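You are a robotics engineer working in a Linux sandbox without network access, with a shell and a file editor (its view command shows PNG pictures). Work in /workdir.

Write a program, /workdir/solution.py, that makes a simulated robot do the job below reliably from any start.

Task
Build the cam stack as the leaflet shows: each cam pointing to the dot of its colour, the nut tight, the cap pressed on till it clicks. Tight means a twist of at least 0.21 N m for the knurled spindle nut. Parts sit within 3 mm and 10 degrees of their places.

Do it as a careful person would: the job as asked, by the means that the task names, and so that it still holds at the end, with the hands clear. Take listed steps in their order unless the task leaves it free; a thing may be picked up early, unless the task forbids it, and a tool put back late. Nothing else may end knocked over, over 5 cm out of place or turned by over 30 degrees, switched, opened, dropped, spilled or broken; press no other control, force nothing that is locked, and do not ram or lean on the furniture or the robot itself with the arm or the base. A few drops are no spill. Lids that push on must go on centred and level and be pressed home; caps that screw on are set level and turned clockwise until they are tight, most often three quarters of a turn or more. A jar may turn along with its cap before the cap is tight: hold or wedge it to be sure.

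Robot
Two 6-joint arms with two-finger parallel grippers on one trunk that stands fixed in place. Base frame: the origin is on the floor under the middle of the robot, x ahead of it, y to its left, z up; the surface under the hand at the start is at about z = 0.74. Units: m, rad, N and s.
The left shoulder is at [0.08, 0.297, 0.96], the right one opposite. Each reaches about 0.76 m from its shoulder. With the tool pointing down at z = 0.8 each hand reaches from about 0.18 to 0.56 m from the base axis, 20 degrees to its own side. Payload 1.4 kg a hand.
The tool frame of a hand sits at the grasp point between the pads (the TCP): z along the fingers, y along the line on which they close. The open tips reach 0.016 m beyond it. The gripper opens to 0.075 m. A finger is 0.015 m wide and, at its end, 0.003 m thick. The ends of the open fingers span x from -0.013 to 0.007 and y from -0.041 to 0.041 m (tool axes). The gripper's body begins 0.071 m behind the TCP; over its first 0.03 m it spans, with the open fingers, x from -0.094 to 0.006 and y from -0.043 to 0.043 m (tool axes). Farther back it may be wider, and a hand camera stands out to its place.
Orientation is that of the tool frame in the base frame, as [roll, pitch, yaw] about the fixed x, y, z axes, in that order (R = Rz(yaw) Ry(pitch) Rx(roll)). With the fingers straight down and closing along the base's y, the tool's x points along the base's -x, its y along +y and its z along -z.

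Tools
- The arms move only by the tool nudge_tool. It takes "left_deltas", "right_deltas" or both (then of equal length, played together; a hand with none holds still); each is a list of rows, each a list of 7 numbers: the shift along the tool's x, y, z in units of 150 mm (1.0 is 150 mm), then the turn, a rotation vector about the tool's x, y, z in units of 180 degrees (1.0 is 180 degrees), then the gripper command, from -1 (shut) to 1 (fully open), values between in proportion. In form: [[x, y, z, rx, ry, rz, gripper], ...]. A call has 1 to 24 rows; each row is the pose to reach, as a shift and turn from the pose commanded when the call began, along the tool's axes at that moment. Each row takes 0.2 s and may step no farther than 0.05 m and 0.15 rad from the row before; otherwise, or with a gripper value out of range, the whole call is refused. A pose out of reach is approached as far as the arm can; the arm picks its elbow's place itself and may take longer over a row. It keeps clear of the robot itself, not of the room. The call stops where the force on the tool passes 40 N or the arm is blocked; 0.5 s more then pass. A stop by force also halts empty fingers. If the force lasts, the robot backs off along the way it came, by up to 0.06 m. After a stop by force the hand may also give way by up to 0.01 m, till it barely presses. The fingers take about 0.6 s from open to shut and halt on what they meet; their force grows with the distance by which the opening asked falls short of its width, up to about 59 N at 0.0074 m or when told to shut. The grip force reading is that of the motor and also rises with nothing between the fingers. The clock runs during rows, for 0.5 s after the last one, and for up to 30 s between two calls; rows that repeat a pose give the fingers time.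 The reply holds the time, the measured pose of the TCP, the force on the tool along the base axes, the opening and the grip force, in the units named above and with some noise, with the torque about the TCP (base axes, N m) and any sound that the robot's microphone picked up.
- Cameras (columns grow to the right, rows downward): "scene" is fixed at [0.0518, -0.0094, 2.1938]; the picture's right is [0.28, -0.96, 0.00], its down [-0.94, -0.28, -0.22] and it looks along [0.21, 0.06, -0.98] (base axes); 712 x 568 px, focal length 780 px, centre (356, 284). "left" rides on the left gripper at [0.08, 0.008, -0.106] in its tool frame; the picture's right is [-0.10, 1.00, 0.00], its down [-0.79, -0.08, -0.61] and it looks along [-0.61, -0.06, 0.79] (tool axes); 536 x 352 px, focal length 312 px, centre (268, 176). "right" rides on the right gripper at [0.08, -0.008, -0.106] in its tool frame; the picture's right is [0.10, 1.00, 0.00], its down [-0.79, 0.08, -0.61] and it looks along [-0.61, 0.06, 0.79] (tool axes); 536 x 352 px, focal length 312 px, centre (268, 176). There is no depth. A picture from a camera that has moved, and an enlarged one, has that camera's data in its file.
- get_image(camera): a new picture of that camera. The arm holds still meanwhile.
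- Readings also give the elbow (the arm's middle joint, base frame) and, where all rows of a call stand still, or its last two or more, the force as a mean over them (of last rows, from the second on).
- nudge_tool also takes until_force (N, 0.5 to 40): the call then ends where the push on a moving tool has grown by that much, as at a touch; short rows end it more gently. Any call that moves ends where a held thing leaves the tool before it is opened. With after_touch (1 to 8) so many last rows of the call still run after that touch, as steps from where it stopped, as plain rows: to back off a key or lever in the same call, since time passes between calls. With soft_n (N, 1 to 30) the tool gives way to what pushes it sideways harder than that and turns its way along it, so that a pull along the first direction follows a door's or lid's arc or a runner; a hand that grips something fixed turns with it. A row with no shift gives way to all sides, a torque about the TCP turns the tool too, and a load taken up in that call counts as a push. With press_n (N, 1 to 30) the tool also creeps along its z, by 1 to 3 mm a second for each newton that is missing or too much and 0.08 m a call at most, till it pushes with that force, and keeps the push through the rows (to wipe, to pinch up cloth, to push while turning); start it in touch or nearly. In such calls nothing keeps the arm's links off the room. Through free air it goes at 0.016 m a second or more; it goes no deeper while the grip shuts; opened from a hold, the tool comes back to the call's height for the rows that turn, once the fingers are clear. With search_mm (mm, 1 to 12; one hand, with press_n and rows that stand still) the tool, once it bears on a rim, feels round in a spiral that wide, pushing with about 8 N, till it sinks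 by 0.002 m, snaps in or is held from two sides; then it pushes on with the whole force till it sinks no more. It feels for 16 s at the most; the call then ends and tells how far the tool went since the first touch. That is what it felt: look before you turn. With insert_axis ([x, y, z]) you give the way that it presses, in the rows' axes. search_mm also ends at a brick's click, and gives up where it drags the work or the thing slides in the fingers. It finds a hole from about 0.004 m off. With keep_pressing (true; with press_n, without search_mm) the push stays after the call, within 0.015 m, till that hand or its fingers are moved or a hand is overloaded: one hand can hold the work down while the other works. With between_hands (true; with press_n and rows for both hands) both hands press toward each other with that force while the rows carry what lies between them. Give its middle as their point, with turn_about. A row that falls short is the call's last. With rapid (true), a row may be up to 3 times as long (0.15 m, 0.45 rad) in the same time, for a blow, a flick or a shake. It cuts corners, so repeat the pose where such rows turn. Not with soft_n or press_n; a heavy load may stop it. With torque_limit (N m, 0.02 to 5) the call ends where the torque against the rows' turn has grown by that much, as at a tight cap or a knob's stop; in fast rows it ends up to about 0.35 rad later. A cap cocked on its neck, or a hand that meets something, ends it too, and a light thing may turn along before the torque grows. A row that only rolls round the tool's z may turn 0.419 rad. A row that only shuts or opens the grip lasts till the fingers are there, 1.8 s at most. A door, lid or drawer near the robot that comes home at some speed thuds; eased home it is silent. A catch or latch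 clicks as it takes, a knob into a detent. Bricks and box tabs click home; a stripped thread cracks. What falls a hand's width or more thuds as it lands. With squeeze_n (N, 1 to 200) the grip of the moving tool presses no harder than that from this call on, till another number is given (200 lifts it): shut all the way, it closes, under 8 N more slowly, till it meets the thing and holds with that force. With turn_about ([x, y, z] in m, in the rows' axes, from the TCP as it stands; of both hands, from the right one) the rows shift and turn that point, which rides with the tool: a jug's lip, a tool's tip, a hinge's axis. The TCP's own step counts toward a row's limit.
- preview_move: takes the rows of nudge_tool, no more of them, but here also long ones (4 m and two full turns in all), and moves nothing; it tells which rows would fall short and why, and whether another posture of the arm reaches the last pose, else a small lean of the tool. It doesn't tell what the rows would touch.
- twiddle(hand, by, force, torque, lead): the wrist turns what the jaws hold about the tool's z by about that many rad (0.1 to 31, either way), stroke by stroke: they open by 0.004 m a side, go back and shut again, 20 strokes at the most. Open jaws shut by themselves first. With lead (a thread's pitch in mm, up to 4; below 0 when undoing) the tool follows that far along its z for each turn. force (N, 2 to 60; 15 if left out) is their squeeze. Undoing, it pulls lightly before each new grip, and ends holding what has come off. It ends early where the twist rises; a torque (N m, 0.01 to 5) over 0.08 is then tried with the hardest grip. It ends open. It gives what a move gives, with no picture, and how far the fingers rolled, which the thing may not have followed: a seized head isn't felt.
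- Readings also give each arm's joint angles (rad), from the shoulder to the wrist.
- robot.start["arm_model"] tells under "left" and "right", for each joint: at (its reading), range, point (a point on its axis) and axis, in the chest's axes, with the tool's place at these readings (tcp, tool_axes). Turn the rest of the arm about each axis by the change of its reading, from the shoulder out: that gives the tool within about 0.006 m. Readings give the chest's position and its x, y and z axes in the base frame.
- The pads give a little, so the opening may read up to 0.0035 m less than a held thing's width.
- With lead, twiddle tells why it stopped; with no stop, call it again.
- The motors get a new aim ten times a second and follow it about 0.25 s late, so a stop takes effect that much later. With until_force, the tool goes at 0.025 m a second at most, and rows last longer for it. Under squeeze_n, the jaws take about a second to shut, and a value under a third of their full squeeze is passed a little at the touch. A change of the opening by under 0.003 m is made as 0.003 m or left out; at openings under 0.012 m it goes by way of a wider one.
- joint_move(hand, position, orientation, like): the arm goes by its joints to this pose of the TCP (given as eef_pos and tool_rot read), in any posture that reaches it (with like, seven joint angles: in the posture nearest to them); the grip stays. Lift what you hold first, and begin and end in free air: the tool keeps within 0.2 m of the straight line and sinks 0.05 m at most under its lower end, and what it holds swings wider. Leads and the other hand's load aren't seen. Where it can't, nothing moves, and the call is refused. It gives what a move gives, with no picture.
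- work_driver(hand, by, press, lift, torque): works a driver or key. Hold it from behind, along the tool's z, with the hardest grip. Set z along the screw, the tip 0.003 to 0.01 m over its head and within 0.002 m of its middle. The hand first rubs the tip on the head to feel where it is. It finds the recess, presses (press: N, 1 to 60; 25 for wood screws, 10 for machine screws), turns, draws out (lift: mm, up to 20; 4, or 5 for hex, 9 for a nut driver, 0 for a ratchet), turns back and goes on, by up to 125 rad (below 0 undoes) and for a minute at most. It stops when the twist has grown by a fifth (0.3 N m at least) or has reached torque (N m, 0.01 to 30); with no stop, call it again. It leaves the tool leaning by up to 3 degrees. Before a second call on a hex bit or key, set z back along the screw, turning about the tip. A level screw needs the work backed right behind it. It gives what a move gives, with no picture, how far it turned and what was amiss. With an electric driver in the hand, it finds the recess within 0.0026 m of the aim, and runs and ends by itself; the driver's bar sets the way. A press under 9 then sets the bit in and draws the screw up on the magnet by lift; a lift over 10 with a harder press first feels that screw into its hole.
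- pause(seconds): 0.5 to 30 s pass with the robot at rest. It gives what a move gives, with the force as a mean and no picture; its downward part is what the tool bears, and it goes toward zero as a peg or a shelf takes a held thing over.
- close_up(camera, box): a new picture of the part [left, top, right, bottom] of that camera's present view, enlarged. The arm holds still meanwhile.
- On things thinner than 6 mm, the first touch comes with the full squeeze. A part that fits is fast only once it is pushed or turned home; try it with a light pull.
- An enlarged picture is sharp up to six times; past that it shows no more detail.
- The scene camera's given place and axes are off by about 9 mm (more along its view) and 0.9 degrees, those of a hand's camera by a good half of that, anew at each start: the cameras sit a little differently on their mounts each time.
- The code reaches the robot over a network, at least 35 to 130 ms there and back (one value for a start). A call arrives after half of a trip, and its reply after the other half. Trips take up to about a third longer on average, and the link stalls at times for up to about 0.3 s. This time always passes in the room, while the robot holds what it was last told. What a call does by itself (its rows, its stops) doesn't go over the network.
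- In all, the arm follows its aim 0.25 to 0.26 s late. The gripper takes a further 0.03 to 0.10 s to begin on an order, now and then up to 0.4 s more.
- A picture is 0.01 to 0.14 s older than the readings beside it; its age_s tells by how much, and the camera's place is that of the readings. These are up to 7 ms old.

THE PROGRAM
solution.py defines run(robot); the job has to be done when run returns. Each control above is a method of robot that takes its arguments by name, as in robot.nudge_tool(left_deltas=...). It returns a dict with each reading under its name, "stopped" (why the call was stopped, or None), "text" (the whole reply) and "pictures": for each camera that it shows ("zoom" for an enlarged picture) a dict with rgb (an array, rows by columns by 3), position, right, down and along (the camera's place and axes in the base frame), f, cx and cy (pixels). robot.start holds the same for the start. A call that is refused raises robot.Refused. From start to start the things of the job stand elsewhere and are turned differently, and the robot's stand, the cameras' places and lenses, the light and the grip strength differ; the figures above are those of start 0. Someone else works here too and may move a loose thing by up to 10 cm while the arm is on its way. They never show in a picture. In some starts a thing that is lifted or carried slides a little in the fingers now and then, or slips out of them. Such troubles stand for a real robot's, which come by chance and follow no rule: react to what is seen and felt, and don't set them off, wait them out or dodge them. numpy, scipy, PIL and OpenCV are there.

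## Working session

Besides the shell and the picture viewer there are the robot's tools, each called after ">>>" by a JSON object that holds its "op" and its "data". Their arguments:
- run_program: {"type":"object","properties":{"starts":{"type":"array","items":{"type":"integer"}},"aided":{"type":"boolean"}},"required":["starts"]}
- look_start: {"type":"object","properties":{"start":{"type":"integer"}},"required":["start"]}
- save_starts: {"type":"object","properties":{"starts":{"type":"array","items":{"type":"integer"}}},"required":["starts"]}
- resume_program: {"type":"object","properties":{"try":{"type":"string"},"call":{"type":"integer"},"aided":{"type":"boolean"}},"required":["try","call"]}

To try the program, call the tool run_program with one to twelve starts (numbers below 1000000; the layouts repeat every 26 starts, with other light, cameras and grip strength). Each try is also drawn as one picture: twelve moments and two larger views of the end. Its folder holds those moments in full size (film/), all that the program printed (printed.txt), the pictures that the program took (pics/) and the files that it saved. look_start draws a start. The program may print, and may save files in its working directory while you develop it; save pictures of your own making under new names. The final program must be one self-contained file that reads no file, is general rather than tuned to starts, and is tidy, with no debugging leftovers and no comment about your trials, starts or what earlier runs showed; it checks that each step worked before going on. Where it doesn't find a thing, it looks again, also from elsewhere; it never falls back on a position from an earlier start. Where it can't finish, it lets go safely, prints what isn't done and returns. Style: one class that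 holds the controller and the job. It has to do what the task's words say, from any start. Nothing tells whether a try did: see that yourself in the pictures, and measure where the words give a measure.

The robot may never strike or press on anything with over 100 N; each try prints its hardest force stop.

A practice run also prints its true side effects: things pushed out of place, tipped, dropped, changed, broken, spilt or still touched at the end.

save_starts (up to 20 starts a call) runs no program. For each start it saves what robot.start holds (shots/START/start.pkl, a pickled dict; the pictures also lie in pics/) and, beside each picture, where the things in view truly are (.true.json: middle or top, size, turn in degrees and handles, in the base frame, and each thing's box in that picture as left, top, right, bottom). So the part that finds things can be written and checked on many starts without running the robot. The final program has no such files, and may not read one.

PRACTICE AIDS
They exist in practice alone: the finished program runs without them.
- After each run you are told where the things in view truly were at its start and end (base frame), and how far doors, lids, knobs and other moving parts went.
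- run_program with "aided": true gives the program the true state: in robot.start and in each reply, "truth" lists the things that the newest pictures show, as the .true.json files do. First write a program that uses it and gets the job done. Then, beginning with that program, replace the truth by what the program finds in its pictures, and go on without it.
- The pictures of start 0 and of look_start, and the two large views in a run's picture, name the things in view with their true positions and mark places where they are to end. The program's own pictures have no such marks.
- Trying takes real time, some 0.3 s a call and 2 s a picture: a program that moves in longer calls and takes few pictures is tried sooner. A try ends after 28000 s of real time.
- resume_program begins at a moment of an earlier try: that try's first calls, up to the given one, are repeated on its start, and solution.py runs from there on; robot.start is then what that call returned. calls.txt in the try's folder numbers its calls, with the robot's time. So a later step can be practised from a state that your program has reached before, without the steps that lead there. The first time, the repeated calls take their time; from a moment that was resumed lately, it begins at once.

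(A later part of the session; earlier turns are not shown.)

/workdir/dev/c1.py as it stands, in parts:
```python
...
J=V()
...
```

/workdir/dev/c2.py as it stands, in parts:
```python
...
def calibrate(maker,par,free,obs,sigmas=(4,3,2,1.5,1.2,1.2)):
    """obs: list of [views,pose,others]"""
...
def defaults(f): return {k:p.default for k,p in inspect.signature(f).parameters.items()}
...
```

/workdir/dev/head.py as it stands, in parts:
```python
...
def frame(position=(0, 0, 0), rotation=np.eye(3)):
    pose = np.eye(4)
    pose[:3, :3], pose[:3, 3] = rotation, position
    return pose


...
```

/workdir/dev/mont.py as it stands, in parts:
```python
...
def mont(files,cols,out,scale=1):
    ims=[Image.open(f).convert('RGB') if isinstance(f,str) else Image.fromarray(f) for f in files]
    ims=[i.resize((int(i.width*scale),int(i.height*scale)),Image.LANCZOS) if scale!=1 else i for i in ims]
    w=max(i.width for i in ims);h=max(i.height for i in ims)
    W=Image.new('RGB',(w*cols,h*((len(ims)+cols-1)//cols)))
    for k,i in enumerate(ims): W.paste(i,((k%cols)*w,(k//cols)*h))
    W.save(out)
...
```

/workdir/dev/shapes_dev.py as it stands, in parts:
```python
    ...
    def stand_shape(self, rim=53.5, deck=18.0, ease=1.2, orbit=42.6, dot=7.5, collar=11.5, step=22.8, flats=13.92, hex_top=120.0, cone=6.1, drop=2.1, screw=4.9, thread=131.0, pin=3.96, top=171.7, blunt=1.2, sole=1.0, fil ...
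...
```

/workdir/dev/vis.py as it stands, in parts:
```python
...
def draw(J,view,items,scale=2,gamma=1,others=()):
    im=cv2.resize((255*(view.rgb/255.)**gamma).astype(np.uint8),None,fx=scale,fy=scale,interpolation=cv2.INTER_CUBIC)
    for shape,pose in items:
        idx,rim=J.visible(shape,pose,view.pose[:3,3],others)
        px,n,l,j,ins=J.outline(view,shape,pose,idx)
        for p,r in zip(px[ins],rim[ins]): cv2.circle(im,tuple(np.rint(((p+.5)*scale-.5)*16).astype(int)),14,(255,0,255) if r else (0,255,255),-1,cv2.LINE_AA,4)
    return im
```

```bash
cd /workdir/dev; cat head.py v1.py v2.py
```

```text
import itertools
from types import SimpleNamespace as Record

import cv2
import numpy as np
from scipy.optimize import least_squares
from scipy.spatial.transform import Rotation

MM = 0.001
DEG = np.pi / 180
UP = np.array([0.0, 0.0, 1.0])
DOWN = np.diag([-1.0, 1.0, -1.0])


def unit(v):
    return v / np.maximum(np.linalg.norm(v, axis=-1, keepdims=True), 1e-12)


def wrap(angle):
    return (angle + np.pi) % (2 * np.pi) - np.pi


def spin(vector):
    return cv2.Rodrigues(np.asarray(vector, float))[0]


def spin_of(matrix):
    return Rotation.from_matrix(matrix).as_rotvec()


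def rot_x(a):
    return np.array([[1, 0, 0], [0, np.cos(a), -np.sin(a)], [0, np.sin(a), np.cos(a)]])


def rot_y(a):
    return np.array([[np.cos(a), 0, np.sin(a)], [0, 1, 0], [-np.sin(a), 0, np.cos(a)]])


def rot_z(a):
    return np.array([[np.cos(a), -np.sin(a), 0], [np.sin(a), np.cos(a), 0], [0, 0, 1]])


def frame(position=(0, 0, 0), rotation=np.eye(3)):
    pose = np.eye(4)
    pose[:3, :3], pose[:3, 3] = rotation, position
    return pose


def inverse(pose):
    return frame(-pose[:3, :3].T @ pose[:3, 3], pose[:3, :3].T)


def apply(pose, points):
    return np.asarray(points) @ pose[:3, :3].T + pose[:3, 3]


def moved(pose, step):
    """The pose shifted by step[:3] and turned about its own origin by step[3:], both in outer axes."""
    return frame(pose[:3, 3] + step[:3], spin(step[3:]) @ pose[:3, :3])


def gap(target, pose):
    """The step that moved() needs to bring pose to target."""
    return np.r_[target[:3, 3] - pose[:3, 3], spin_of(target[:3, :3] @ pose[:3, :3].T)]


def angle_between(a, b):
    return np.arccos(np.clip(unit(a) @ unit(b), -1, 1))


def turn_onto(a, b):
    """The least rotation that turns direction a onto direction b."""
    axis = np.cross(a, b)
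    if np.linalg.norm(axis) < 1e-9:
        axis = np.cross(a, [0.6, 0.48, 0.64])
    return spin(unit(axis) * angle_between(a, b))


    # ------------------------------------------------------------------ shapes

    @staticmethod
    def lathe(profile, angles=None, closed=True, spacing=1.0, faint=()):
        """Edge samples of a body given by loops (radius, height) in mm; a radius may vary with the angle."""
        angles = np.arange(72) * 5 * DEG if angles is None else angles
        loops = np.array([np.c_[r * np.cos(angles), r * np.sin(angles), np.full(len(angles), z)] for r, z in profile])
        ahead = np.roll(loops, -1, axis=1)
        normals = unit(np.cross(np.roll(ahead, -1, axis=0) - loops, np.roll(loops, -1, axis=0) - ahead))
        rows = []
        for k in range(len(loops)):
            if closed or 0 < k < len(loops) - 1:
                length = np.linalg.norm(ahead[k] - loops[k], axis=1)
                rows.append(np.c_[(loops[k] + ahead[k]) / 2, unit(ahead[k] - loops[k]), normals[k - 1], normals[k],
                                  length, np.full(len(angles), 0.3 if k in faint else 1.0)])
            rise = loops[(k + 1) % len(loops)] - loops[k]
            if (closed or k < len(loops) - 1) and abs(rise[0, 2]) > 1.2:
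                count = int(np.ceil(abs(rise[0, 2]) / spacing))
                for share in (np.arange(count) + 0.5) / count:
                    rows.append(np.c_[loops[k] + share * rise, unit(rise), np.roll(normals[k], 1, axis=0), normals[k],
                                      np.linalg.norm(rise, axis=1) / count, np.ones(len(angles))])
        return np.vstack(rows)

    @staticmethod
    def shape(edges, slabs):
        """A shape from edge samples and from solid slabs (bottom, top, inner radius, outer radius), all in mm."""
        creased = np.einsum('ij,ij->i', edges[:, 6:9], edges[:, 9:12]) < np.cos(25 * DEG)
        slabs = [(z0 * MM, z1 * MM, np.broadcast_to(r0, 360) * MM, np.broadcast_to(r1, 360) * MM)
                 for z0, z1, r0, r1 in slabs]
        points = edges[:, :3] * MM
        return Record(points=points, tangents=edges[:, 3:6], left=edges[:, 6:9], right=edges[:, 9:12],
                      length=edges[:, 12] * MM, trust=edges[:, 13], creased=creased, slabs=slabs,
                      reach=np.linalg.norm(points, axis=1).max(), width=np.linalg.norm(points[:, :2], axis=1).max())

    @staticmethod
    def hexagon(flats, angles):
        return flats / 2 / np.cos(angles % (60 * DEG) - 30 * DEG)

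    @staticmethod
    def teardrop(base, nose, tip, angles):
        """Radius of the hull of a circle at the origin and a smaller one whose far side lies at tip."""
        normals = np.arange(1440) * 0.25 * DEG
        support = np.maximum(base, (tip - nose) * np.cos(normals) + nose)
        return (support / np.maximum(np.cos(angles[:, None] - normals), 1e-6)).min(axis=1)

    @staticmethod
    def hidden(points, eye, bodies):
        """Which points are screened from the eye by one of the (shape, pose) bodies."""
        blocked = np.zeros(len(points), bool)
        for shape, pose in bodies:
            back = inverse(pose)
            start = apply(back, points)
            way = unit(apply(back, eye) - start)
            rate = np.where(np.abs(way[:, 2]) < 1e-6, 1e-6, way[:, 2])
            level = np.maximum(np.einsum('ij,ij->i', way[:, :2], way[:, :2]), 1e-9)
            nearest = -np.einsum('ij,ij->i', start[:, :2], way[:, :2]) / level
            miss = np.linalg.norm(start[:, :2] + nearest[:, None] * way[:, :2], axis=1)
            for bottom, top, inner, outer in shape.slabs:
                half = np.sqrt(np.maximum(outer.max() ** 2 - miss ** 2, 0) / level)
                a, b = (bottom - start[:, 2]) / rate, (top - start[:, 2]) / rate
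                enter = np.maximum(np.maximum(np.minimum(a, b), nearest - half), 0.3 * MM)
                leave = np.minimum(np.maximum(a, b), nearest + half)
                rays = np.flatnonzero((leave > enter) & ~blocked)
                steps = enter[rays, None] + (leave - enter)[rays, None] * np.linspace(0.01, 0.99, 9)
                x = start[rays, 0, None] + steps * way[rays, 0, None]
                y = start[rays, 1, None] + steps * way[rays, 1, None]
                sector, radius = np.rint(np.arctan2(y, x) / DEG).astype(int) % 360, np.hypot(x, y)
                blocked[rays] = ((radius > inner[sector]) & (radius < outer[sector])).any(axis=1)
        return blocked

    def visible(self, shape, pose, eye, others=()):
        """Indices of the edge samples that show from the eye, and whether each lies on an outline."""
        towards = apply(inverse(pose), eye) - shape.points
        left = np.einsum('ij,ij->i', shape.left, towards) > 0
        right = np.einsum('ij,ij->i', shape.right, towards) > 0
        index = np.flatnonzero((left != right) | (left & shape.creased))
        index = index[~self.hidden(apply(pose, shape.points[index]), eye, [(shape, pose), *others])]
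        return index, (left != right)[index]

    # ---------------------------------------------------------------- pictures

    @staticmethod
    def make_view(picture, pose):
        """A picture with the pose of its camera (columns: right, down, along, position)."""
        rgb = np.asarray(picture['rgb'])
        return Record(rgb=rgb, smooth=cv2.GaussianBlur(rgb.astype(np.float32), (0, 0), 0.8), pose=pose, f=picture['f'],
                      centre=np.array([picture['cx'], picture['cy']]) - 0.5, size=np.array(rgb.shape[1::-1]),
                      free=np.ones(rgb.shape[:2], bool))

    @staticmethod
    def project(view, points):
        local = apply(inverse(view.pose), points)
        return view.centre + view.f * local[..., :2] / np.maximum(local[..., 2:], 1e-3)

    @staticmethod
    def ray(view, pixels):
        flat = (np.asarray(pixels, float) - view.centre) / view.f
        return unit(np.concatenate([flat, np.ones_like(flat[..., :1])], axis=-1)) @ view.pose[:3, :3].T

    def on_plane(self, view, pixels, height):
        way = self.ray(view, pixels)
        return view.pose[:3, 3] + way * (height - view.pose[2, 3]) / np.minimum(way[..., 2:], -1e-3)

    def outline(self, view, shape, pose, index):
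        """Pixels, unit normals, pixel lengths and pose Jacobians of edge samples, and which are in free view."""
        points = apply(pose, shape.points[index])
        local = apply(inverse(view.pose), points)
        depth = np.maximum(local[:, 2:], 1e-3)
        flat = local[:, :2] / depth
        pixels = view.centre + view.f * flat
        tangent = shape.tangents[index] @ (view.pose[:3, :3].T @ pose[:3, :3]).T
        tangent = view.f * (tangent[:, :2] - flat * tangent[:, 2:]) / depth
        normals = unit(tangent[:, ::-1] * [1, -1])
        pull = (view.f * np.c_[normals, -(normals * flat).sum(axis=1)] / depth) @ view.pose[:3, :3].T
        inside = ((pixels > 3) & (pixels < view.size - 4)).all(axis=1) & (local[:, 2] > 0.02)
        inside[inside] = view.free[pixels[inside, 1].astype(int), pixels[inside, 0].astype(int)]
        return (pixels, normals, np.linalg.norm(tangent, axis=1) * shape.length[index],
                np.c_[pull, np.cross(points - pose[:3, 3], pull)], inside)

    @staticmethod
    def contrast(view, pixels, normals, span):
        """Colour contrast across edges, at whole-pixel offsets from -span to span along their normals."""
        offsets = np.arange(-span - 1, span + 2)
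        line = (pixels[:, None] + offsets[:, None] * normals[:, None]).astype(np.float32)
        side = (normals[:, None, ::-1] * [1.5, -1.5]).astype(np.float32)
        colour = sum(cv2.remap(view.smooth, line + k * side, None, cv2.INTER_LINEAR, borderMode=cv2.BORDER_REPLICATE)
                     for k in (-1, 0, 1)) / 3
        change = colour[:, 2:] - colour[:, :-2]
        grey = change.mean(axis=2)
        hue = ((change - grey[..., None]) ** 2).sum(axis=2)
        return np.sqrt(grey ** 2 + hue) / (colour.mean(axis=(1, 2))[:, None] + 30)

    def edge_offsets(self, view, pixels, normals, sigma):
        """Offset and strength of the likeliest edge near each sample."""
        span = int(2.5 * sigma) + 2
        level = self.contrast(view, pixels, normals, span)
        low, mid, high = level[:, :-2], level[:, 1:-1], level[:, 2:]
        place = np.arange(-span + 1, span) + np.clip(0.5 * (high - low) / np.maximum(2 * mid - low - high, 1e-6), -1, 1)
        strength = np.where((mid >= low) & (mid > high), mid ** 2 / (mid ** 2 + 0.04 ** 2), 0)
        best = np.argmax(strength * np.sqrt(mid) * np.exp(-0.5 * (place / sigma) ** 2), axis=1)
        rows = np.arange(len(pixels))
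        return place[rows, best], strength[rows, best]

    def fit(self, views, shape, pose, sigmas=(8, 5, 3, 2, 1.5, 1.2), others=(), prior=None):
        """Draws the shape's edges onto the pictures' edges. prior is a pose with the inverse covariance of its error."""
        found = Record(pose=pose, score=0.0, seen=0.0, info=np.zeros((6, 6)))
        for sigma in sigmas:
            sets = []
            shown = {}
            for view in views:
                eye = view.pose[:3, 3]
                if eye.tobytes() not in shown:
                    shown[eye.tobytes()] = self.visible(shape, pose, eye, others)
                index, rim = shown[eye.tobytes()]
                pixels, normals, length, jacobian, inside = self.outline(view, shape, pose, index)
                if inside.sum() > 5:
                    offset, strength = self.edge_offsets(view, pixels[inside], normals[inside], sigma)
                    weight = np.minimum(length, 5) * np.where(rim, 1, 0.6 * shape.trust[index])
                    sets.append(np.c_[jacobian[inside], offset, strength, weight[inside]])
                    found.seen = max(found.seen if len(sets) > 1 else 0, length[inside].sum() / length.sum())
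            if not sets:
                return Record(pose=pose, score=0.0, seen=0.0, info=np.zeros((6, 6)))
            data = np.vstack(sets)
            jacobian, offset, strength, weight = data[:, :6], data[:, 6], data[:, 7], data[:, 8]
            damping = np.diag([1 / 0.01 ** 2] * 3 + [1 / 0.3 ** 2] * 3)
            step = np.zeros(6)
            for scale in (sigma, 0.7 * sigma, 0.5 * sigma, 0.5 * sigma):
                trust = weight * strength / (1 + ((offset - jacobian @ step) / scale) ** 2) ** 2 / (10 * sigma ** 2)
                found.info = (jacobian.T * trust) @ jacobian
                system, push = found.info + damping, jacobian.T @ (trust * offset)
                if prior is not None:
                    system, push = system + prior[1], push + prior[1] @ gap(prior[0], pose)
                step = np.linalg.solve(system, push)
            pose = found.pose = moved(pose, step)
            hits = strength * np.exp(-0.5 * ((offset - jacobian @ step) / 1.0) ** 2)
            found.score = hits @ weight / weight.sum()
        return found

    @staticmethod
    def edge_maps(image):
        """For eight directions of the normal, how clearly an edge runs at each pixel."""
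        image = cv2.GaussianBlur(image.astype(np.float32), (0, 0), 0.6)
        light = cv2.blur(image.mean(axis=2), (7, 7)) + 30
        slopes = []
        for order in ((1, 0), (0, 1)):
            slope = cv2.Sobel(image, cv2.CV_32F, *order) / 4
            grey = slope.mean(axis=2, keepdims=True)
            slopes.append(np.concatenate([grey, slope - grey], axis=2) / light[..., None])
        xx, xy, yy = (slopes[0] ** 2).sum(axis=2), (slopes[0] * slopes[1]).sum(axis=2), (slopes[1] ** 2).sum(axis=2)
        across = [np.sqrt(np.maximum(np.cos(a) ** 2 * xx + np.sin(2 * a) * xy + np.sin(a) ** 2 * yy, 0))
                  for a in np.arange(8) * np.pi / 8]
        maps = []
        for k in range(8):
            clear = np.maximum(across[k] - across[k - 4], 0).astype(np.float32)
            facing = (clear / (across[k] + 1e-6)).astype(np.float32)
            level = clear ** 2 / (clear ** 2 + 0.06 ** 2) * facing
            maps.append(cv2.GaussianBlur(level, (0, 0), 0.8))
        return np.array(maps)

    @staticmethod
    def slide(maps, pixels, normals, weight, span):
        """The mean edge response of a set of samples for every shift up to span pixels."""
        size = 2 * span + 1
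        windows = np.lib.stride_tricks.sliding_window_view(maps, (size, size), axis=(1, 2))
        corner = np.clip(np.rint(pixels).astype(int) - span, 0, np.array(windows.shape[2:0:-1]) - 1)
        bins = np.rint(np.arctan2(normals[..., 1], normals[..., 0]) * 8 / np.pi).astype(int) % 8
        picked = windows[bins, corner[..., 1], corner[..., 0]]
        return np.einsum('...n,...nij->...ij', (weight / weight.sum(axis=-1, keepdims=True)).astype(np.float32), picked)
```

```bash
cd /workdir/dev; cat base0.py shapes_dev.py vis.py c1.py c2.py c3.py
```

```text
import numpy as np, pickle, time
from PIL import Image
from scipy.spatial.transform import Rotation as Rot
np.set_printoptions(precision=4,suppress=True,linewidth=200)
SG={'left':1,'right':-1}
def Rx(a): c,s=np.cos(a),np.sin(a); return np.array([[1,0,0],[0,c,-s],[0,s,c]])
def Ry(a): c,s=np.cos(a),np.sin(a); return np.array([[c,0,s],[0,1,0],[-s,0,c]])
def Rz(a): c,s=np.cos(a),np.sin(a); return np.array([[c,-s,0],[s,c,0],[0,0,1]])
DOWN=np.diag([-1.,1,-1])
def ori(az,tilt,roll=0): return Rz(az)@Ry(-tilt)@DOWN@Rz(roll)
LO=np.array([-2.583,-1.536,0.035,-1.536,0.035,-2.059]);HI=np.array([3.019,2.059,3.054,1.536,3.107,2.059])
def fk(side,q):
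    s=SG[side]
    R=Rz(-s*q[0]); p=np.array([.06,.3*s,.96])+R@[.02,0,0]
    R=R@Ry(q[1]); p=p+R@[0,0,.264]
    R=R@Ry(q[2]-np.pi/2); p=p+R@[.245,0,.06]
    R=R@Ry(q[3]-np.pi/2); p=p+R@[0,0,-.074]
    R=R@Rx(s*(q[4]-np.pi/2))@Rz(s*q[5])@DOWN
    return p+R@[.044,0,.1663],R
def ik(side,p,R):
    s=SG[side]
    W=p-R@[.044,0,.1663]-np.array([.06,.3*s,.96])
    a=np.arctan2(W[1],W[0]); R1=Rz(-a); W=R1@W; M=R1@R@DOWN
    b=-np.arcsin(np.clip(M[1,2],-1,1)); ph=np.arctan2(M[0,2],M[2,2]); c=np.arctan2(M[1,0],M[1,1])
    P=W-Ry(ph)@[0,0,-.074]-[.02,0,0]
    d=np.hypot(P[0],P[2]); L1=.264; L2=np.hypot(.245,.06)
    ce=(d*d-L1*L1-L2*L2)/(2*L1*L2)
    if abs(ce)>1: return None
    e=np.arccos(ce)
    q2=np.arctan2(P[0],P[2])-np.arctan2(L2*np.sin(e),L1+L2*np.cos(e))
    q4=e+np.arctan2(.06,.245)
    return np.array([-s*a,q2,q4,ph+np.pi-q2-q4,np.pi/2+s*b,s*c])
def margin(side,p,R):
    q=ik(side,np.array(p,float),R)
    if q is None: return -1
    return min((q-LO).min(),(HI-q).min(),q[2]-.24)
class Dev:
    def __init__(s,robot):
        s.r=robot; s.last=robot.start; s.g={'left':1.,'right':1.}; s.log=[]; s.n=0
    def pose(s,h):
        return np.array(s.last[h+'_eef_pos']),Rot.from_euler('xyz',s.last[h+'_tool_rot']).as_matrix()
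    def q(s,h): return np.delete(s.last[h+'_joint angles'],2)
    def nudge(s,h,rows,**k):
        r=s.r.nudge_tool(**{h+'_deltas':[[float(x) for x in w] for w in rows]},**k); s.last=r
        s.log.append(('nudge',h,rows,k,{a:b for a,b in r.items() if a not in('pictures','truth')}))
        if r['stopped']: print('STOP',r['stopped'])
        return r
    def rel(s,h,dp,rv=(0,0,0),step=.03,hold=0,**k):
        """dp, rv in base axes"""
        p,R=s.pose(h); d=R.T@np.array(dp,float); w=R.T@np.array(rv,float)
        n=int(max(1,np.ceil(np.linalg.norm(d)/step),np.ceil(np.linalg.norm(w)/.14)))
        if n+hold>24:
            s.rel(h,np.array(dp)/2,np.array(rv)/2,step,0,**k); return s.rel(h,np.array(dp)/2,np.array(rv)/2,step,hold,**k)
        rows=[[*(d*min(i,n)/n/.15),*(w*min(i,n)/n/np.pi),s.g[h]] for i in range(1,n+1+hold)]
        return s.nudge(h,rows,**k)
    def go(s,h,p1,R1,it=1,**k):
        for _ in range(it):
            p,R=s.pose(h)
            r=s.rel(h,np.array(p1)-p,Rot.from_matrix(R1@R.T).as_rotvec(),**k)
        return r
    def grip(s,h,w,n=4,**k):
        s.g[h]=float(np.clip(w/.075*2-1,-1,1))
        return s.nudge(h,[[0,0,0,0,0,0,s.g[h]]]*n,**k)
    def pic(s,cam,box=None,name=None):
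        r=s.r.get_image(camera=cam) if box is None else s.r.close_up(camera=cam,box=[int(b) for b in box])
        p=r['pictures'][cam if box is None else 'zoom']
        s.log.append(('pic',cam,box,name,p,r.get('truth'),{a:b for a,b in s.last.items() if a not in('pictures','truth')}))
        if name: Image.fromarray(p['rgb']).save(name+'.png')
        return p
    def state(s,h,tag=''):
        p,R=s.pose(h); L=s.last
        print(tag,'t',L['time'],h,p,np.degrees(L[h+'_tool_rot']).round(1),'F',L[h+'_wrist_force'],'M',L[h+'_moment'],'w',L[h+'_gripper_width'],L[h+'_grasp_force'],'q',s.q(h))
    def save(s): pickle.dump(s.log,open('log.pkl','wb'))
def proj(c,P):
    d=np.atleast_2d(P)-c['position']; z=d@c['along']
    return np.c_[c['cx']+c['f']*(d@c['right'])/z,c['cy']+c['f']*(d@c['down'])/z]
def truth(r,name):
    t=r['truth']
    if isinstance(t,dict): t=t.get('things',t)
    return [x for x in t if name in x['name']]
    def cam_shape(self, base=18.0, nose=4.5, tip=31.0, half=4.5, flats=14.6, bevel=0.8):
        angles = np.unique(np.r_[np.arange(0, 360, 5), np.arange(1, 10, 1.0), np.arange(351, 360, 1.0), 12.5, 347.5]) * DEG
        every = np.arange(360) * DEG
        rim, hole, mouth = self.teardrop(base, nose, tip, angles), self.hexagon(flats, angles), self.hexagon(flats + 2 * bevel, angles)
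        edges = self.lathe([(rim, -half), (rim, half), (mouth, half), (hole, half - bevel), (hole, bevel - half), (mouth, -half)], angles)
        return self.shape(edges, [(0.1 - half, half - 0.1, self.hexagon(flats + 2 * bevel + 0.2, every), self.teardrop(base, nose, tip, every) - 0.2),
                                  (bevel - half, half - bevel, self.hexagon(flats + 0.2, every), base - 1)])

    def tube_shape(self, outer=12.0, inner=8.5, half=4.5, ease=0.5, bevel=0.7):
        edges = self.lathe([(outer - ease, -half), (outer, ease - half), (outer, half - ease), (outer - ease, half),
                            (inner + bevel, half), (inner, half - bevel), (inner, bevel - half), (inner + bevel, -half)])
        return self.shape(edges, [(0.1 - half, half - 0.1, inner + bevel + 0.1, outer - ease - 0.1), (bevel - half, half - bevel, inner + 0.1, outer - 0.1)])

    def nut_shape(self, outer=15.7, inner=5.2, top=7.5, low=-3.5, ease=0.8, bevel=0.8, boss=10.0, foot=-7.5):
        edges = self.lathe([(boss, foot), (boss, low), (outer - ease, low), (outer, low + ease), (outer, top - ease), (outer - ease, top),
                            (inner + bevel, top), (inner, top - bevel), (inner, foot + bevel), (inner + bevel, foot)], faint=(4,))
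        return self.shape(edges, [(low + 0.1, top - 0.1, inner + bevel + 0.1, outer - ease - 0.1), (low + ease, top - ease, inner + 0.1, outer - 0.1),
                                  (foot + 0.1, low + 0.2, inner + bevel, boss - 0.1)])

    def cap_shape(self, outer=14.7, inner=4.0, top=11.0, crown=12.5, high=9.0, low=-3.0, skirt=13.0, neck=-5.0, boss=10.0, foot=-11.0, bevel=0.8):
        edges = self.lathe([(0.01, foot + 12), (inner, foot + 12), (inner, foot + bevel), (inner + bevel, foot), (boss, foot), (boss, neck), (skirt, neck), (outer, low),
                            (outer, high), (crown, top), (0.01, top)], closed=False, faint=(7, 8))
        return self.shape(edges, [(foot + 0.1, neck, inner + bevel, boss - 0.1), (neck + 0.1, top - 0.1, -1, crown - 0.1), (low, high, -1, outer - 0.1)])

    def stand_shape(self, rim=53.5, deck=18.0, ease=1.2, orbit=42.6, dot=7.5, collar=11.5, step=22.8, flats=13.92, hex_top=120.0, cone=6.1, drop=2.1, screw=4.9, thread=131.0, pin=3.96, top=171.7, blunt=1.2, sole=1.0, fillet=1.0):
        angles = np.arange(72) * 5 * DEG
        fine = np.arange(180) * 2 * DEG
        six = self.hexagon(flats, angles)
        edges = [self.lathe([(1, sole), (rim, sole), (rim, deck - ease), (rim - ease, deck), (1, deck)], fine, False, 2, faint=(2, 3)),
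                 self.lathe([(20, deck + fillet), (collar, deck + fillet), (collar, step), (1, step)], angles, False, 2),
                 self.lathe([(collar, step), (six, step), (six, hex_top - drop), (cone, hex_top), (screw, hex_top), (screw, thread), (pin, thread + 0.01),
                             (pin, top - blunt), (pin - blunt, top), (0.01, top)], angles, False, 2, faint=(2, 3, 4, 5, 6))]
        for k in range(6):
            disc = self.lathe([(dot, deck - 1), (dot, deck), (0.01, deck)], angles[::2], False)
            disc[:, :2] += orbit * np.cos(k * 60 * DEG), orbit * np.sin(k * 60 * DEG)
            disc[:, 6:9] = [0, 0, -1]
            edges.append(disc)
        return self.shape(np.vstack(edges), [(0.1, deck - ease, -1, rim - 0.1), (deck - 1, step - 0.1, -1, collar - 0.1), (step, hex_top - drop, -1, self.hexagon(flats - 0.3, np.arange(360) * DEG)),
                                              (hex_top - drop, thread, -1, screw - 0.1), (thread, top - blunt, -1, pin - 0.1)])
import pickle,glob,sys,os
D=os.path.dirname(os.path.abspath(__file__))
exec(open(D+'/head.py').read()+'class V:\n'+open(D+'/v1.py').read()+open(D+'/v2.py').read()+open(D+'/shapes_dev.py').read())
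from mont import mont
np.set_printoptions(precision=4,suppress=True,linewidth=200)
def campose(p):
    R=np.c_[p['right'],p['down'],p['along']]; u,_,vt=np.linalg.svd(R); return frame(p['position'],u@vt)
def mk(p): return V.make_view(p,campose(p))
def draw(J,view,items,scale=2,gamma=1,others=()):
    im=cv2.resize((255*(view.rgb/255.)**gamma).astype(np.uint8),None,fx=scale,fy=scale,interpolation=cv2.INTER_CUBIC)
    for shape,pose in items:
        idx,rim=J.visible(shape,pose,view.pose[:3,3],others)
        px,n,l,j,ins=J.outline(view,shape,pose,idx)
        for p,r in zip(px[ins],rim[ins]): cv2.circle(im,tuple(np.rint(((p+.5)*scale-.5)*16).astype(int)),14,(255,0,255) if r else (0,255,255),-1,cv2.LINE_AA,4)
    return im
from vis import *
import time
J=V()
def coarse(view,shape,pose,span=40):
    maps=np.pad(J.edge_maps(view.rgb),((0,0),(span+200,)*2,(span+200,)*2)); best=(-1,)
    eye=view.pose[:3,3]
    idx,rim=J.visible(shape,pose,eye)
    for sc in (.94,.97,1,1.03,1.06):
      for roll in (-4,-2,0,2,4):
        P=frame(eye+(pose[:3,3]-eye)*sc,spin(unit(pose[:3,3]-eye)*roll*DEG)@pose[:3,:3])
        px,n,l,j,ins=J.outline(view,shape,P,idx)
        k=slice(None,None,2)
        s=J.slide(maps,px[k]+span+200,n[k],l[k],span); v,u=np.unravel_index(s.argmax(),s.shape)
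        if s.max()>best[0]:
            c=J.project(view,P[:3,3]); Rr=turn_onto(J.ray(view,c),J.ray(view,c+[u-span,v-span]))
            best=(s.max(),frame(eye+Rr@(P[:3,3]-eye),Rr@P[:3,:3]))
    return best
if __name__=='__main__':
    L=pickle.load(open('../runs/009_start5/log.pkl','rb'))
    t=L[0][1]; S=frame([*t['centre'][:2],.74],rot_z(t['yaw']*DEG))
    pics=[x for x in L if x[0]=='pic']; sh=J.stand_shape(); ims=[]
    for i in (0,3):
        vs=[mk(p[4]) for p in pics[3*i:3*i+3]]
        t0=time.time(); s,P=coarse(vs[0],sh,S); t1=time.time(); f=J.fit(vs[:1],sh,P,(4,3,2,1.5)); f2=J.fit(vs,sh,f.pose,(5,3,2,1.5,1.2)); print(s,f.score,f2.score,gap(f2.pose,S),t1-t0,time.time()-t1)
        ims+=[draw(J,v,[(sh,f2.pose)],1.2) for v in vs]
    mont(ims,3,'/tmp/a.png')
from c1 import *
import inspect
def calibrate(maker,par,free,obs,sigmas=(4,3,2,1.5,1.2,1.2)):
    """obs: list of [views,pose,others]"""
    for sg in sigmas:
        sh=maker(**par); D=[]
        for k in free:
            for e in (.01,-.01):
                s2=maker(**{**par,k:par[k]+e})
                if len(s2.points)==len(sh.points): break
            D.append((s2.points-sh.points)/e)
        D=np.array(D); H=np.eye(len(free))*2.; g=np.zeros(len(free)); sc=[]
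        for o in obs:
            f=J.fit(o[0],sh,o[1],(sg,sg),others=o[2] if len(o)>2 else ()); o[1]=P=f.pose; sc.append(f.score)
            A=[];b=[];w=[]
            for v in o[0]:
                idx,rim=J.visible(sh,P,v.pose[:3,3],o[2] if len(o)>2 else ()); px,n,l,jac,ins=J.outline(v,sh,P,idx)
                if ins.sum()<5: continue
                off,st=J.edge_offsets(v,px[ins],n[ins],sg)
                js=np.einsum('kni,ni->nk',D[:,idx[ins]]@P[:3,:3].T,jac[ins,:3])
                A.append(np.c_[jac[ins],js]); b.append(off); w.append((np.minimum(l,5)*np.where(rim,1,.6*sh.trust[idx]))[ins]*st/(1+(off/(.6*sg))**2)**2)
            if not A: continue
            A=np.vstack(A);b=np.concatenate(b);w=np.concatenate(w)
            M=(A.T*w)@A; r=A.T@(w*b); Mi=np.linalg.inv(M[:6,:6]+np.eye(6)*1e-2)
            H+=M[6:,6:]-M[6:,:6]@Mi@M[:6,6:]; g+=r[6:]-M[6:,:6]@Mi@r[:6]
        dx=np.linalg.solve(H,g)
        for k,x in zip(free,dx): par[k]+=x
        print(sg,round(np.mean(sc),3),{k:round(float(par[k]),2) for k in free})
    return par
def defaults(f): return {k:p.default for k,p in inspect.signature(f).parameters.items()}
if __name__=='__main__':
    obs=[]; sh=J.stand_shape(); allobs={}
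    for s in (5,9,13):
        L=pickle.load(open(f'../runs/009_start{s}/log.pkl','rb'))
        t=L[0][1]; S=frame([*t['centre'][:2],.74],rot_z(t['yaw']*DEG))
        pics=[x for x in L if x[0]=='pic' and not (x[3] and 'f' in x[3][4:])]; out=[]
        for i in range(len(pics)//3):
            tt=[x for x in pics[3*i][5] if 'stand' in x['name']]
            if tt: S=frame([*tt[0]['centre'][:2],.74],rot_z(tt[0]['yaw']*DEG))
            vs=[mk(p[4]) for p in pics[3*i:3*i+3]]
            sc,P=coarse(vs[0],sh,S,45); f=J.fit(vs[:1],sh,P,(4,3,2,1.5)); f2=J.fit(vs,sh,f.pose,(5,3,2,1.5,1.2))
            out.append((i,f2.pose,f2.score,S))
        print(s,[round(o[2],2) for o in out],[ (o[0],o[3][:2,3]) for a,o in zip(out,out[1:]) if np.abs(a[3]-o[3]).max()>.002]); allobs[s]=out
    pickle.dump(allobs,open('standfits.pkl','wb'))
from c2 import *
A=pickle.load(open('standfits.pkl','rb')); obs=[]
for s in (5,9,13):
    L=pickle.load(open(f'../runs/009_start{s}/log.pkl','rb')); pics=[x for x in L if x[0]=='pic' and not (x[3] and 'f' in x[3][4:])]
    for i,P,sc,S in A[s][::5]:
        if sc>.45: obs.append([[mk(p[4]) for p in pics[3*i+1:3*i+3]],P@frame([0,0,-.005])])
    del L,pics
par=defaults(J.stand_shape)
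calibrate(J.stand_shape,par,[k for k in par if k not in ('rim','deck')],obs,(8,6,5,4,3,2,2,1.5,1.5,1.2,1.2))
sh=J.stand_shape(**par); ims=[]
for o in obs[::12]: ims+=[draw(J,v,[(sh,o[1])],1.2) for v in o[0]]
mont(ims[:6],3,'/tmp/a.png')
```

View /workdir/start0/pics/000_scene.png

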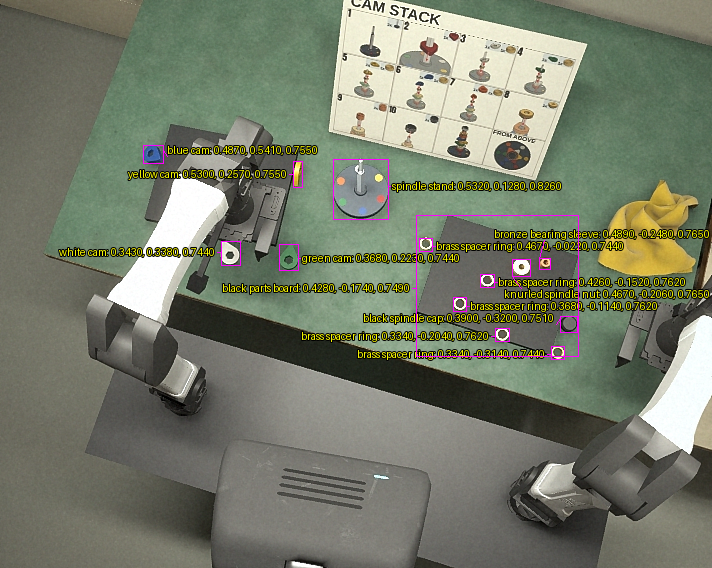

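```bash
cd /workdir; ls runs/007_start22 runs/007_start44 | head -120; cat dev/mont.py; cat dev/e3.py; cat shots/22/pics/000_scene.true.json | head -60; nproc
```

```text
runs/007_start22:
calls.txt
film
film.png
left0a.png
left0z.png
left1a.png
left1z.png
left2a.png
left2z.png
left3a.png
left3z.png
left4a.png
left4z.png
left5a.png
left5z.png
log.pkl
pics
printed.txt
right0a.png
right0z.png
right1a.png
right1z.png
right2a.png
right2z.png
right6a.png
right6z.png
right7a.png
right7z.png
solution.py

runs/007_start44:
calls.txt
film
film.png
left0a.png
left0z.png
left1a.png
left1z.png
left2a.png
left2z.png
left3a.png
left3z.png
left4a.png
left4z.png
left5a.png
left5z.png
log.pkl
pics
printed.txt
right0a.png
right0z.png
right1a.png
right1z.png
right6a.png
right6z.png
right7a.png
right7z.png
solution.py
import sys
from PIL import Image
def mont(files,cols,out,scale=1):
    ims=[Image.open(f).convert('RGB') if isinstance(f,str) else Image.fromarray(f) for f in files]
    ims=[i.resize((int(i.width*scale),int(i.height*scale)),Image.LANCZOS) if scale!=1 else i for i in ims]
    w=max(i.width for i in ims);h=max(i.height for i in ims)
    W=Image.new('RGB',(w*cols,h*((len(ims)+cols-1)//cols)))
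    for k,i in enumerate(ims): W.paste(i,((k%cols)*w,(k//cols)*h))
    W.save(out)
if __name__=='__main__':
    mont(sys.argv[3:],int(sys.argv[1]),'/tmp/a.png',float(sys.argv[2]))
def run(robot):
    d=Dev(robot); T=robot.start['truth']
    seen=set()
    for h in ('left','right'):
      things=[t for t in T if (('cam' in t['name'] and 'leaf' not in t['name']) if h=='left' else any(k in t['name'] for k in('spacer','nut','cap','sleeve')))]
      for k,t in enumerate(things):
        if t['tilt'] in(0,180) and 'ring' in t['name'] and 'r' in seen: continue
        if t['tilt'] in(0,180) and 'spacer' in t['name']: seen.add('r')
        C=np.array(t['centre']); az=np.arctan2(C[1]-.3*SG[h],C[0]-.06)
        for tilt in range(0,50,5):
            R=ori(az,np.radians(tilt)); P=C+[0,0,.04]-.02*np.array([np.cos(az),np.sin(az),0])
            if margin(h,P,R)>.1: break
        p0,R0=d.pose(h); d.go(h,[p0[0],p0[1],max(p0[2],.85)],R0)
        d.go(h,[P[0],P[1],.85],R); d.go(h,P,R,it=2)
        c=d.pic(h,name=f'{h}{k}a'); u,v=proj(c,C)[0]; w=90 if h=='left' else 70
        d.pic(h,[u-w,v-w*352/536,u+w,v+w*352/536],name=f'{h}{k}z'); d.log.append(('thing',t))
      p0,R0=d.pose(h); d.go(h,[p0[0],p0[1],.9],R0); d.go(h,[.3,.4*SG[h],.95],DOWN)
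    d.save()
{"time_s": 0.0, "things": [{"name": "spindle stand", "centre": [0.533, -0.017, 0.826], "size": [0.107, 0.107, 0.172], "yaw": 73.0, "tilt": 0, "foot_top_z": [0.74, 0.912], "box": [387, 245, 437, 302]}, {"name": "red cam", "centre": [0.542, 0.356, 0.762], "size": [0.049, 0.036, 0.009], "yaw": 170.0, "tilt": 0, "foot_top_z": [0.758, 0.767], "box": [289, 156, 309, 172]}, {"name": "brass spacer ring", "centre": [0.463, -0.125, 0.752], "size": [0.024, 0.024, 0.009], "yaw": -2.0, "tilt": 90, "foot_top_z": [0.738, 0.766], "box": [420, 328, 431, 339]}, {"name": "white cam", "centre": [0.363, 0.374, 0.744], "size": [0.049, 0.036, 0.009], "yaw": 34.0, "tilt": 0, "foot_top_z": [0.74, 0.749], "box": [227, 201, 243, 222]}, {"name": "brass spacer ring", "centre": [0.382, -0.246, 0.744], "size": [0.024, 0.024, 0.009], "yaw": -47.0, "tilt": 0, "foot_top_z": [0.74, 0.749], "box": [435, 397, 448, 410]}, {"name": "green cam", "centre": [0.37, 0.262, 0.754], "size": [0.049, 0.036, 0.009], "yaw": -164.0, "tilt": 26, "foot_top_z": [0.738, 0.771], "box": [263, 229, 279, 250]}, {"name": "brass spacer ring", "centre": [0.514, -0.409, 0.752], "size": [0.024, 0.024, 0.009], "yaw": 2.0, "tilt": 90, "foot_top_z": [0.735, 0.769], "box": [542, 410, 554, 422]}, {"name": "yellow cam", "centre": [0.531, 0.21, 0.762], "size": [0.049, 0.036, 0.009], "yaw": 139.0, "tilt": 0, "foot_top_z": [0.758, 0.767], "box": [328, 200, 349, 216]}, {"name": "brass spacer ring", "centre": [0.59, -0.193, 0.762], "size": [0.024, 0.024, 0.009], "yaw": 79.0, "tilt": 0, "foot_top_z": [0.758, 0.767], "box": [485, 307, 498, 320]}, {"name": "blue cam", "centre": [0.552, 0.419, 0.762], "size": [0.049, 0.036, 0.009], "yaw": 39.0, "tilt": 0, "foot_top_z": [0.758, 0.767], "box": [276, 136, 292, 156]}, {"name": "brass spacer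 ring", "centre": [0.527, -0.234, 0.762], "size": [0.024, 0.024, 0.009], "yaw": -8.0, "tilt": 0, "foot_top_z": [0.758, 0.767], "box": [480, 342, 493, 354]}, {"name": "orange cam", "centre": [0.504, 0.298, 0.762], "size": [0.049, 0.036, 0.009], "yaw": 8.0, "tilt": 0, "foot_top_z": [0.758, 0.767], "box": [293, 182, 311, 200]}, {"name": "bronze bearing sleeve", "centre": [0.565, -0.359, 0.765], "size": [0.018, 0.018, 0.014], "yaw": -78.0, "tilt": 0, "foot_top_z": [0.758, 0.772], "box": [541, 374, 552, 384]}, {"name": "knurled spindle nut", "centre": [0.55, -0.301, 0.765], "size": [0.032, 0.032, 0.015], "yaw": -90.0, "tilt": 0, "foot_top_z": [0.758, 0.773], "box": [511, 355, 528, 371]}, {"name": "black spindle cap", "centre": [0.418, -0.438, 0.755], "size": [0.03, 0.03, 0.022], "yaw": -3.0, "tilt": 90, "foot_top_z": [0.734, 0.776], "box": [521, 454, 538, 471]}, {"name": "black parts board", "centre": [0.494, 0.333, 0.749], "size": [0.26, 0.2, 0.018], "yaw": -95.0, "tilt": 0, "foot_top_z": [0.74, 0.758], "box": [223, 125, 360, 253]}]}2
```

```bash
cd /workdir; python3 dev/mont.py 3 0.8 runs/007_start22/left{0,2}z.png runs/007_start22/right{0,1,2,6,7}z.png runs/007_start44/right{6,7}z.png
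```

```text
(no output)
```

View /tmp/a.png

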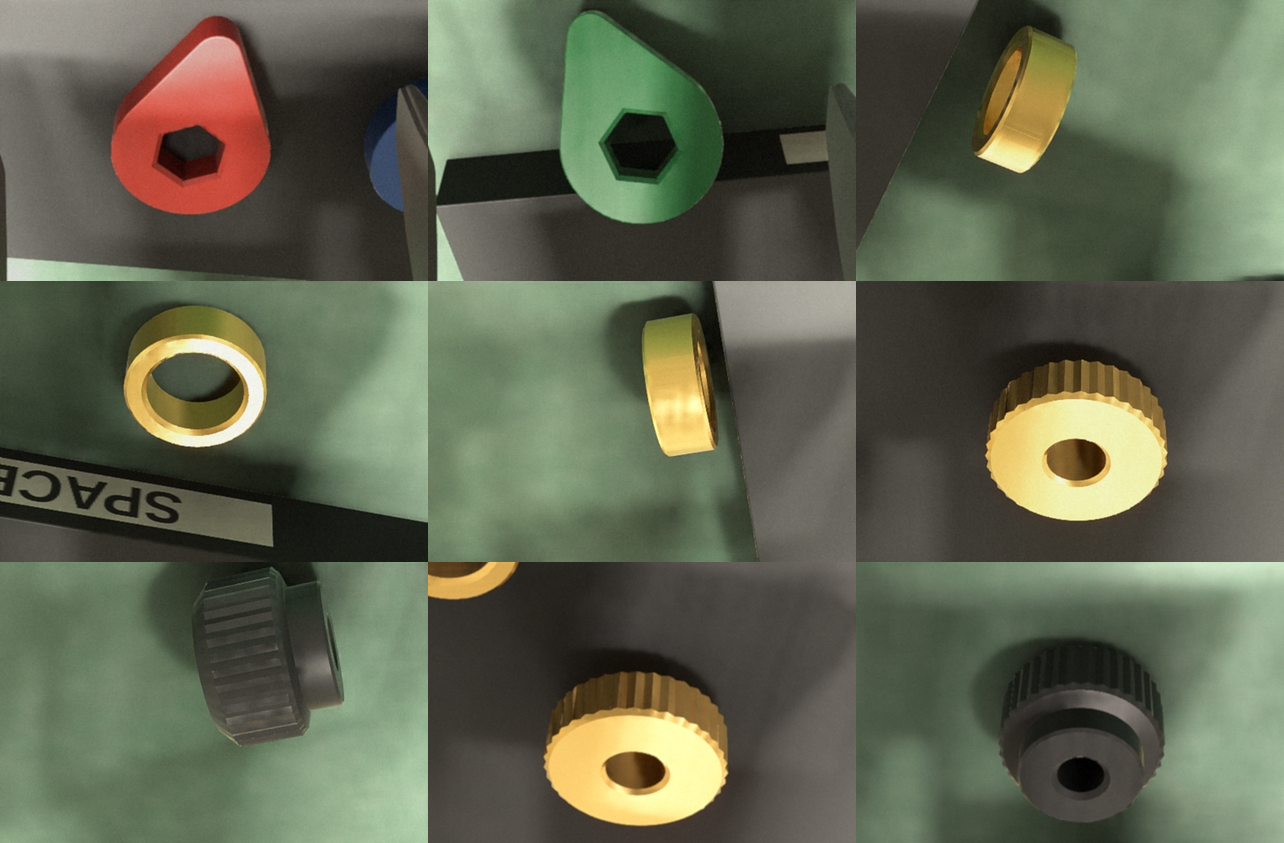

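```bash
cd /workdir/dev; cat > c3.py <<'E'
from c2 import *
A=pickle.load(open('standfits.pkl','rb')); obs=[]
for s in (5,9,13):
    L=pickle.load(open(f'../runs/009_start{s}/log.pkl','rb')); pics=[x for x in L if x[0]=='pic' and not (x[3] and 'f' in x[3][4:])]
    for i,P,sc,S in A[s][::5]:
        if sc>.45: obs.append([[mk(p[4]) for p in pics[3*i+1:3*i+3]],P@frame([0,0,-.004])])
    del L,pics
par=defaults(J.stand_shape); par.update(deck=19.,step=23.,fillet=.3)
calibrate(J.stand_shape,par,[k for k in par if k not in ('pin','deck','ease','fillet')]if 0 else [k for k in par if k not in ('orbit','deck','ease','fillet')],obs,(8,6,5,4,3,2,2,1.5,1.5,1.2,1.2))
sh=J.stand_shape(**par); ims=[]
for o in obs[::12]: ims+=[draw(J,v,[(sh,o[1])],1.2) for v in o[0]]
mont(ims[:4],2,'/tmp/a.png')
E
time python3 c3.py | tail -2; cat e5.py
```

```text
1.2 0.759 {'rim': 53.51, 'dot': 7.51, 'collar': 11.72, 'step': 23.98, 'flats': 13.92, 'hex_top': 120.77, 'cone': 6.18, 'drop': 1.88, 'screw': 4.92, 'thread': 131.35, 'pin': 3.97, 'top': 171.31, 'blunt': 1.29, 'sole': 1.43}
1.2 0.761 {'rim': 53.51, 'dot': 7.51, 'collar': 11.71, 'step': 23.95, 'flats': 13.92, 'hex_top': 120.86, 'cone': 6.15, 'drop': 1.99, 'screw': 4.92, 'thread': 131.35, 'pin': 3.97, 'top': 171.3, 'blunt': 1.29, 'sole': 1.42}
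def run(robot):
    d=Dev(robot); rng=np.random.default_rng(1)
    S=np.array(truth(robot.start,'stand')[0]['centre']); S[2]=.74; d.log.append(('thing',truth(robot.start,'stand')[0]))
    def zoom(h,c,pts,pad=10,name=None):
        uv=proj(c,pts); lo=uv.min(0)-pad; hi=uv.max(0)+pad; m=(lo+hi)/2; w=min(max((hi-lo)[0]/2,(hi-lo)[1]/2*536/352,45),268)
        m=np.clip(m,[w,w*352/536],[536-w,352-w*352/536]); return d.pic(h,[m[0]-w,m[1]-w*352/536,m[0]+w,m[1]+w*352/536],name=name)
    for h in ('left','right'):
        az0=np.arctan2(S[1]-.3*SG[h],S[0]-.06)
        d.go(h,[.3,.2*SG[h],1.0],ori(az0,.1))
        n=0
        while n<22:
            az=az0+rng.uniform(-1,1)*1.2; tilt=rng.uniform(0,.5); R=ori(az,tilt)@Rx(rng.uniform(-.2,.2))
            P=S+[0,0,rng.uniform(.215,.26)]+np.r_[rng.uniform(-.05,.05,2),0]-np.array([np.cos(az),np.sin(az),0])*(.03+tilt*.3)
            if margin(h,P,R)<.05: continue
            d.go(h,P,R,hold=2); c=d.pic(h,name=f'{h}{n}a')
            zoom(h,c,S+np.array([[x,y,.01] for x in(-.045,.045) for y in (-.045,.045)]),12)
            zoom(h,c,S+np.array([[0,0,.11],[0,0,.175]]),20); n+=1
            if n%4==0:
              for k in range(3):
                d.rel(h,rng.uniform(-.005,.005,3),rng.uniform(-.02,.02,3),hold=2); c=d.pic(h); zoom(h,c,S+np.array([[x,y,.01] for x in(-.045,.045) for y in (-.045,.045)]),12); zoom(h,c,S+np.array([[0,0,.11],[0,0,.175]]),20)
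        d.go(h,[.28,.42*SG[h],.98],DOWN)
        for w in (.075,.05,.036,.024,0):
            d.grip(h,w); d.pic(h,name=f'{h}f{int(w*1000)}'); d.pic(h,[160,90,376,232],name=f'{h}fz{int(w*1000)}')
        d.grip(h,.075)
    d.save()
real	0m13.717s
user	0m13.207s
sys	0m0.521s
```

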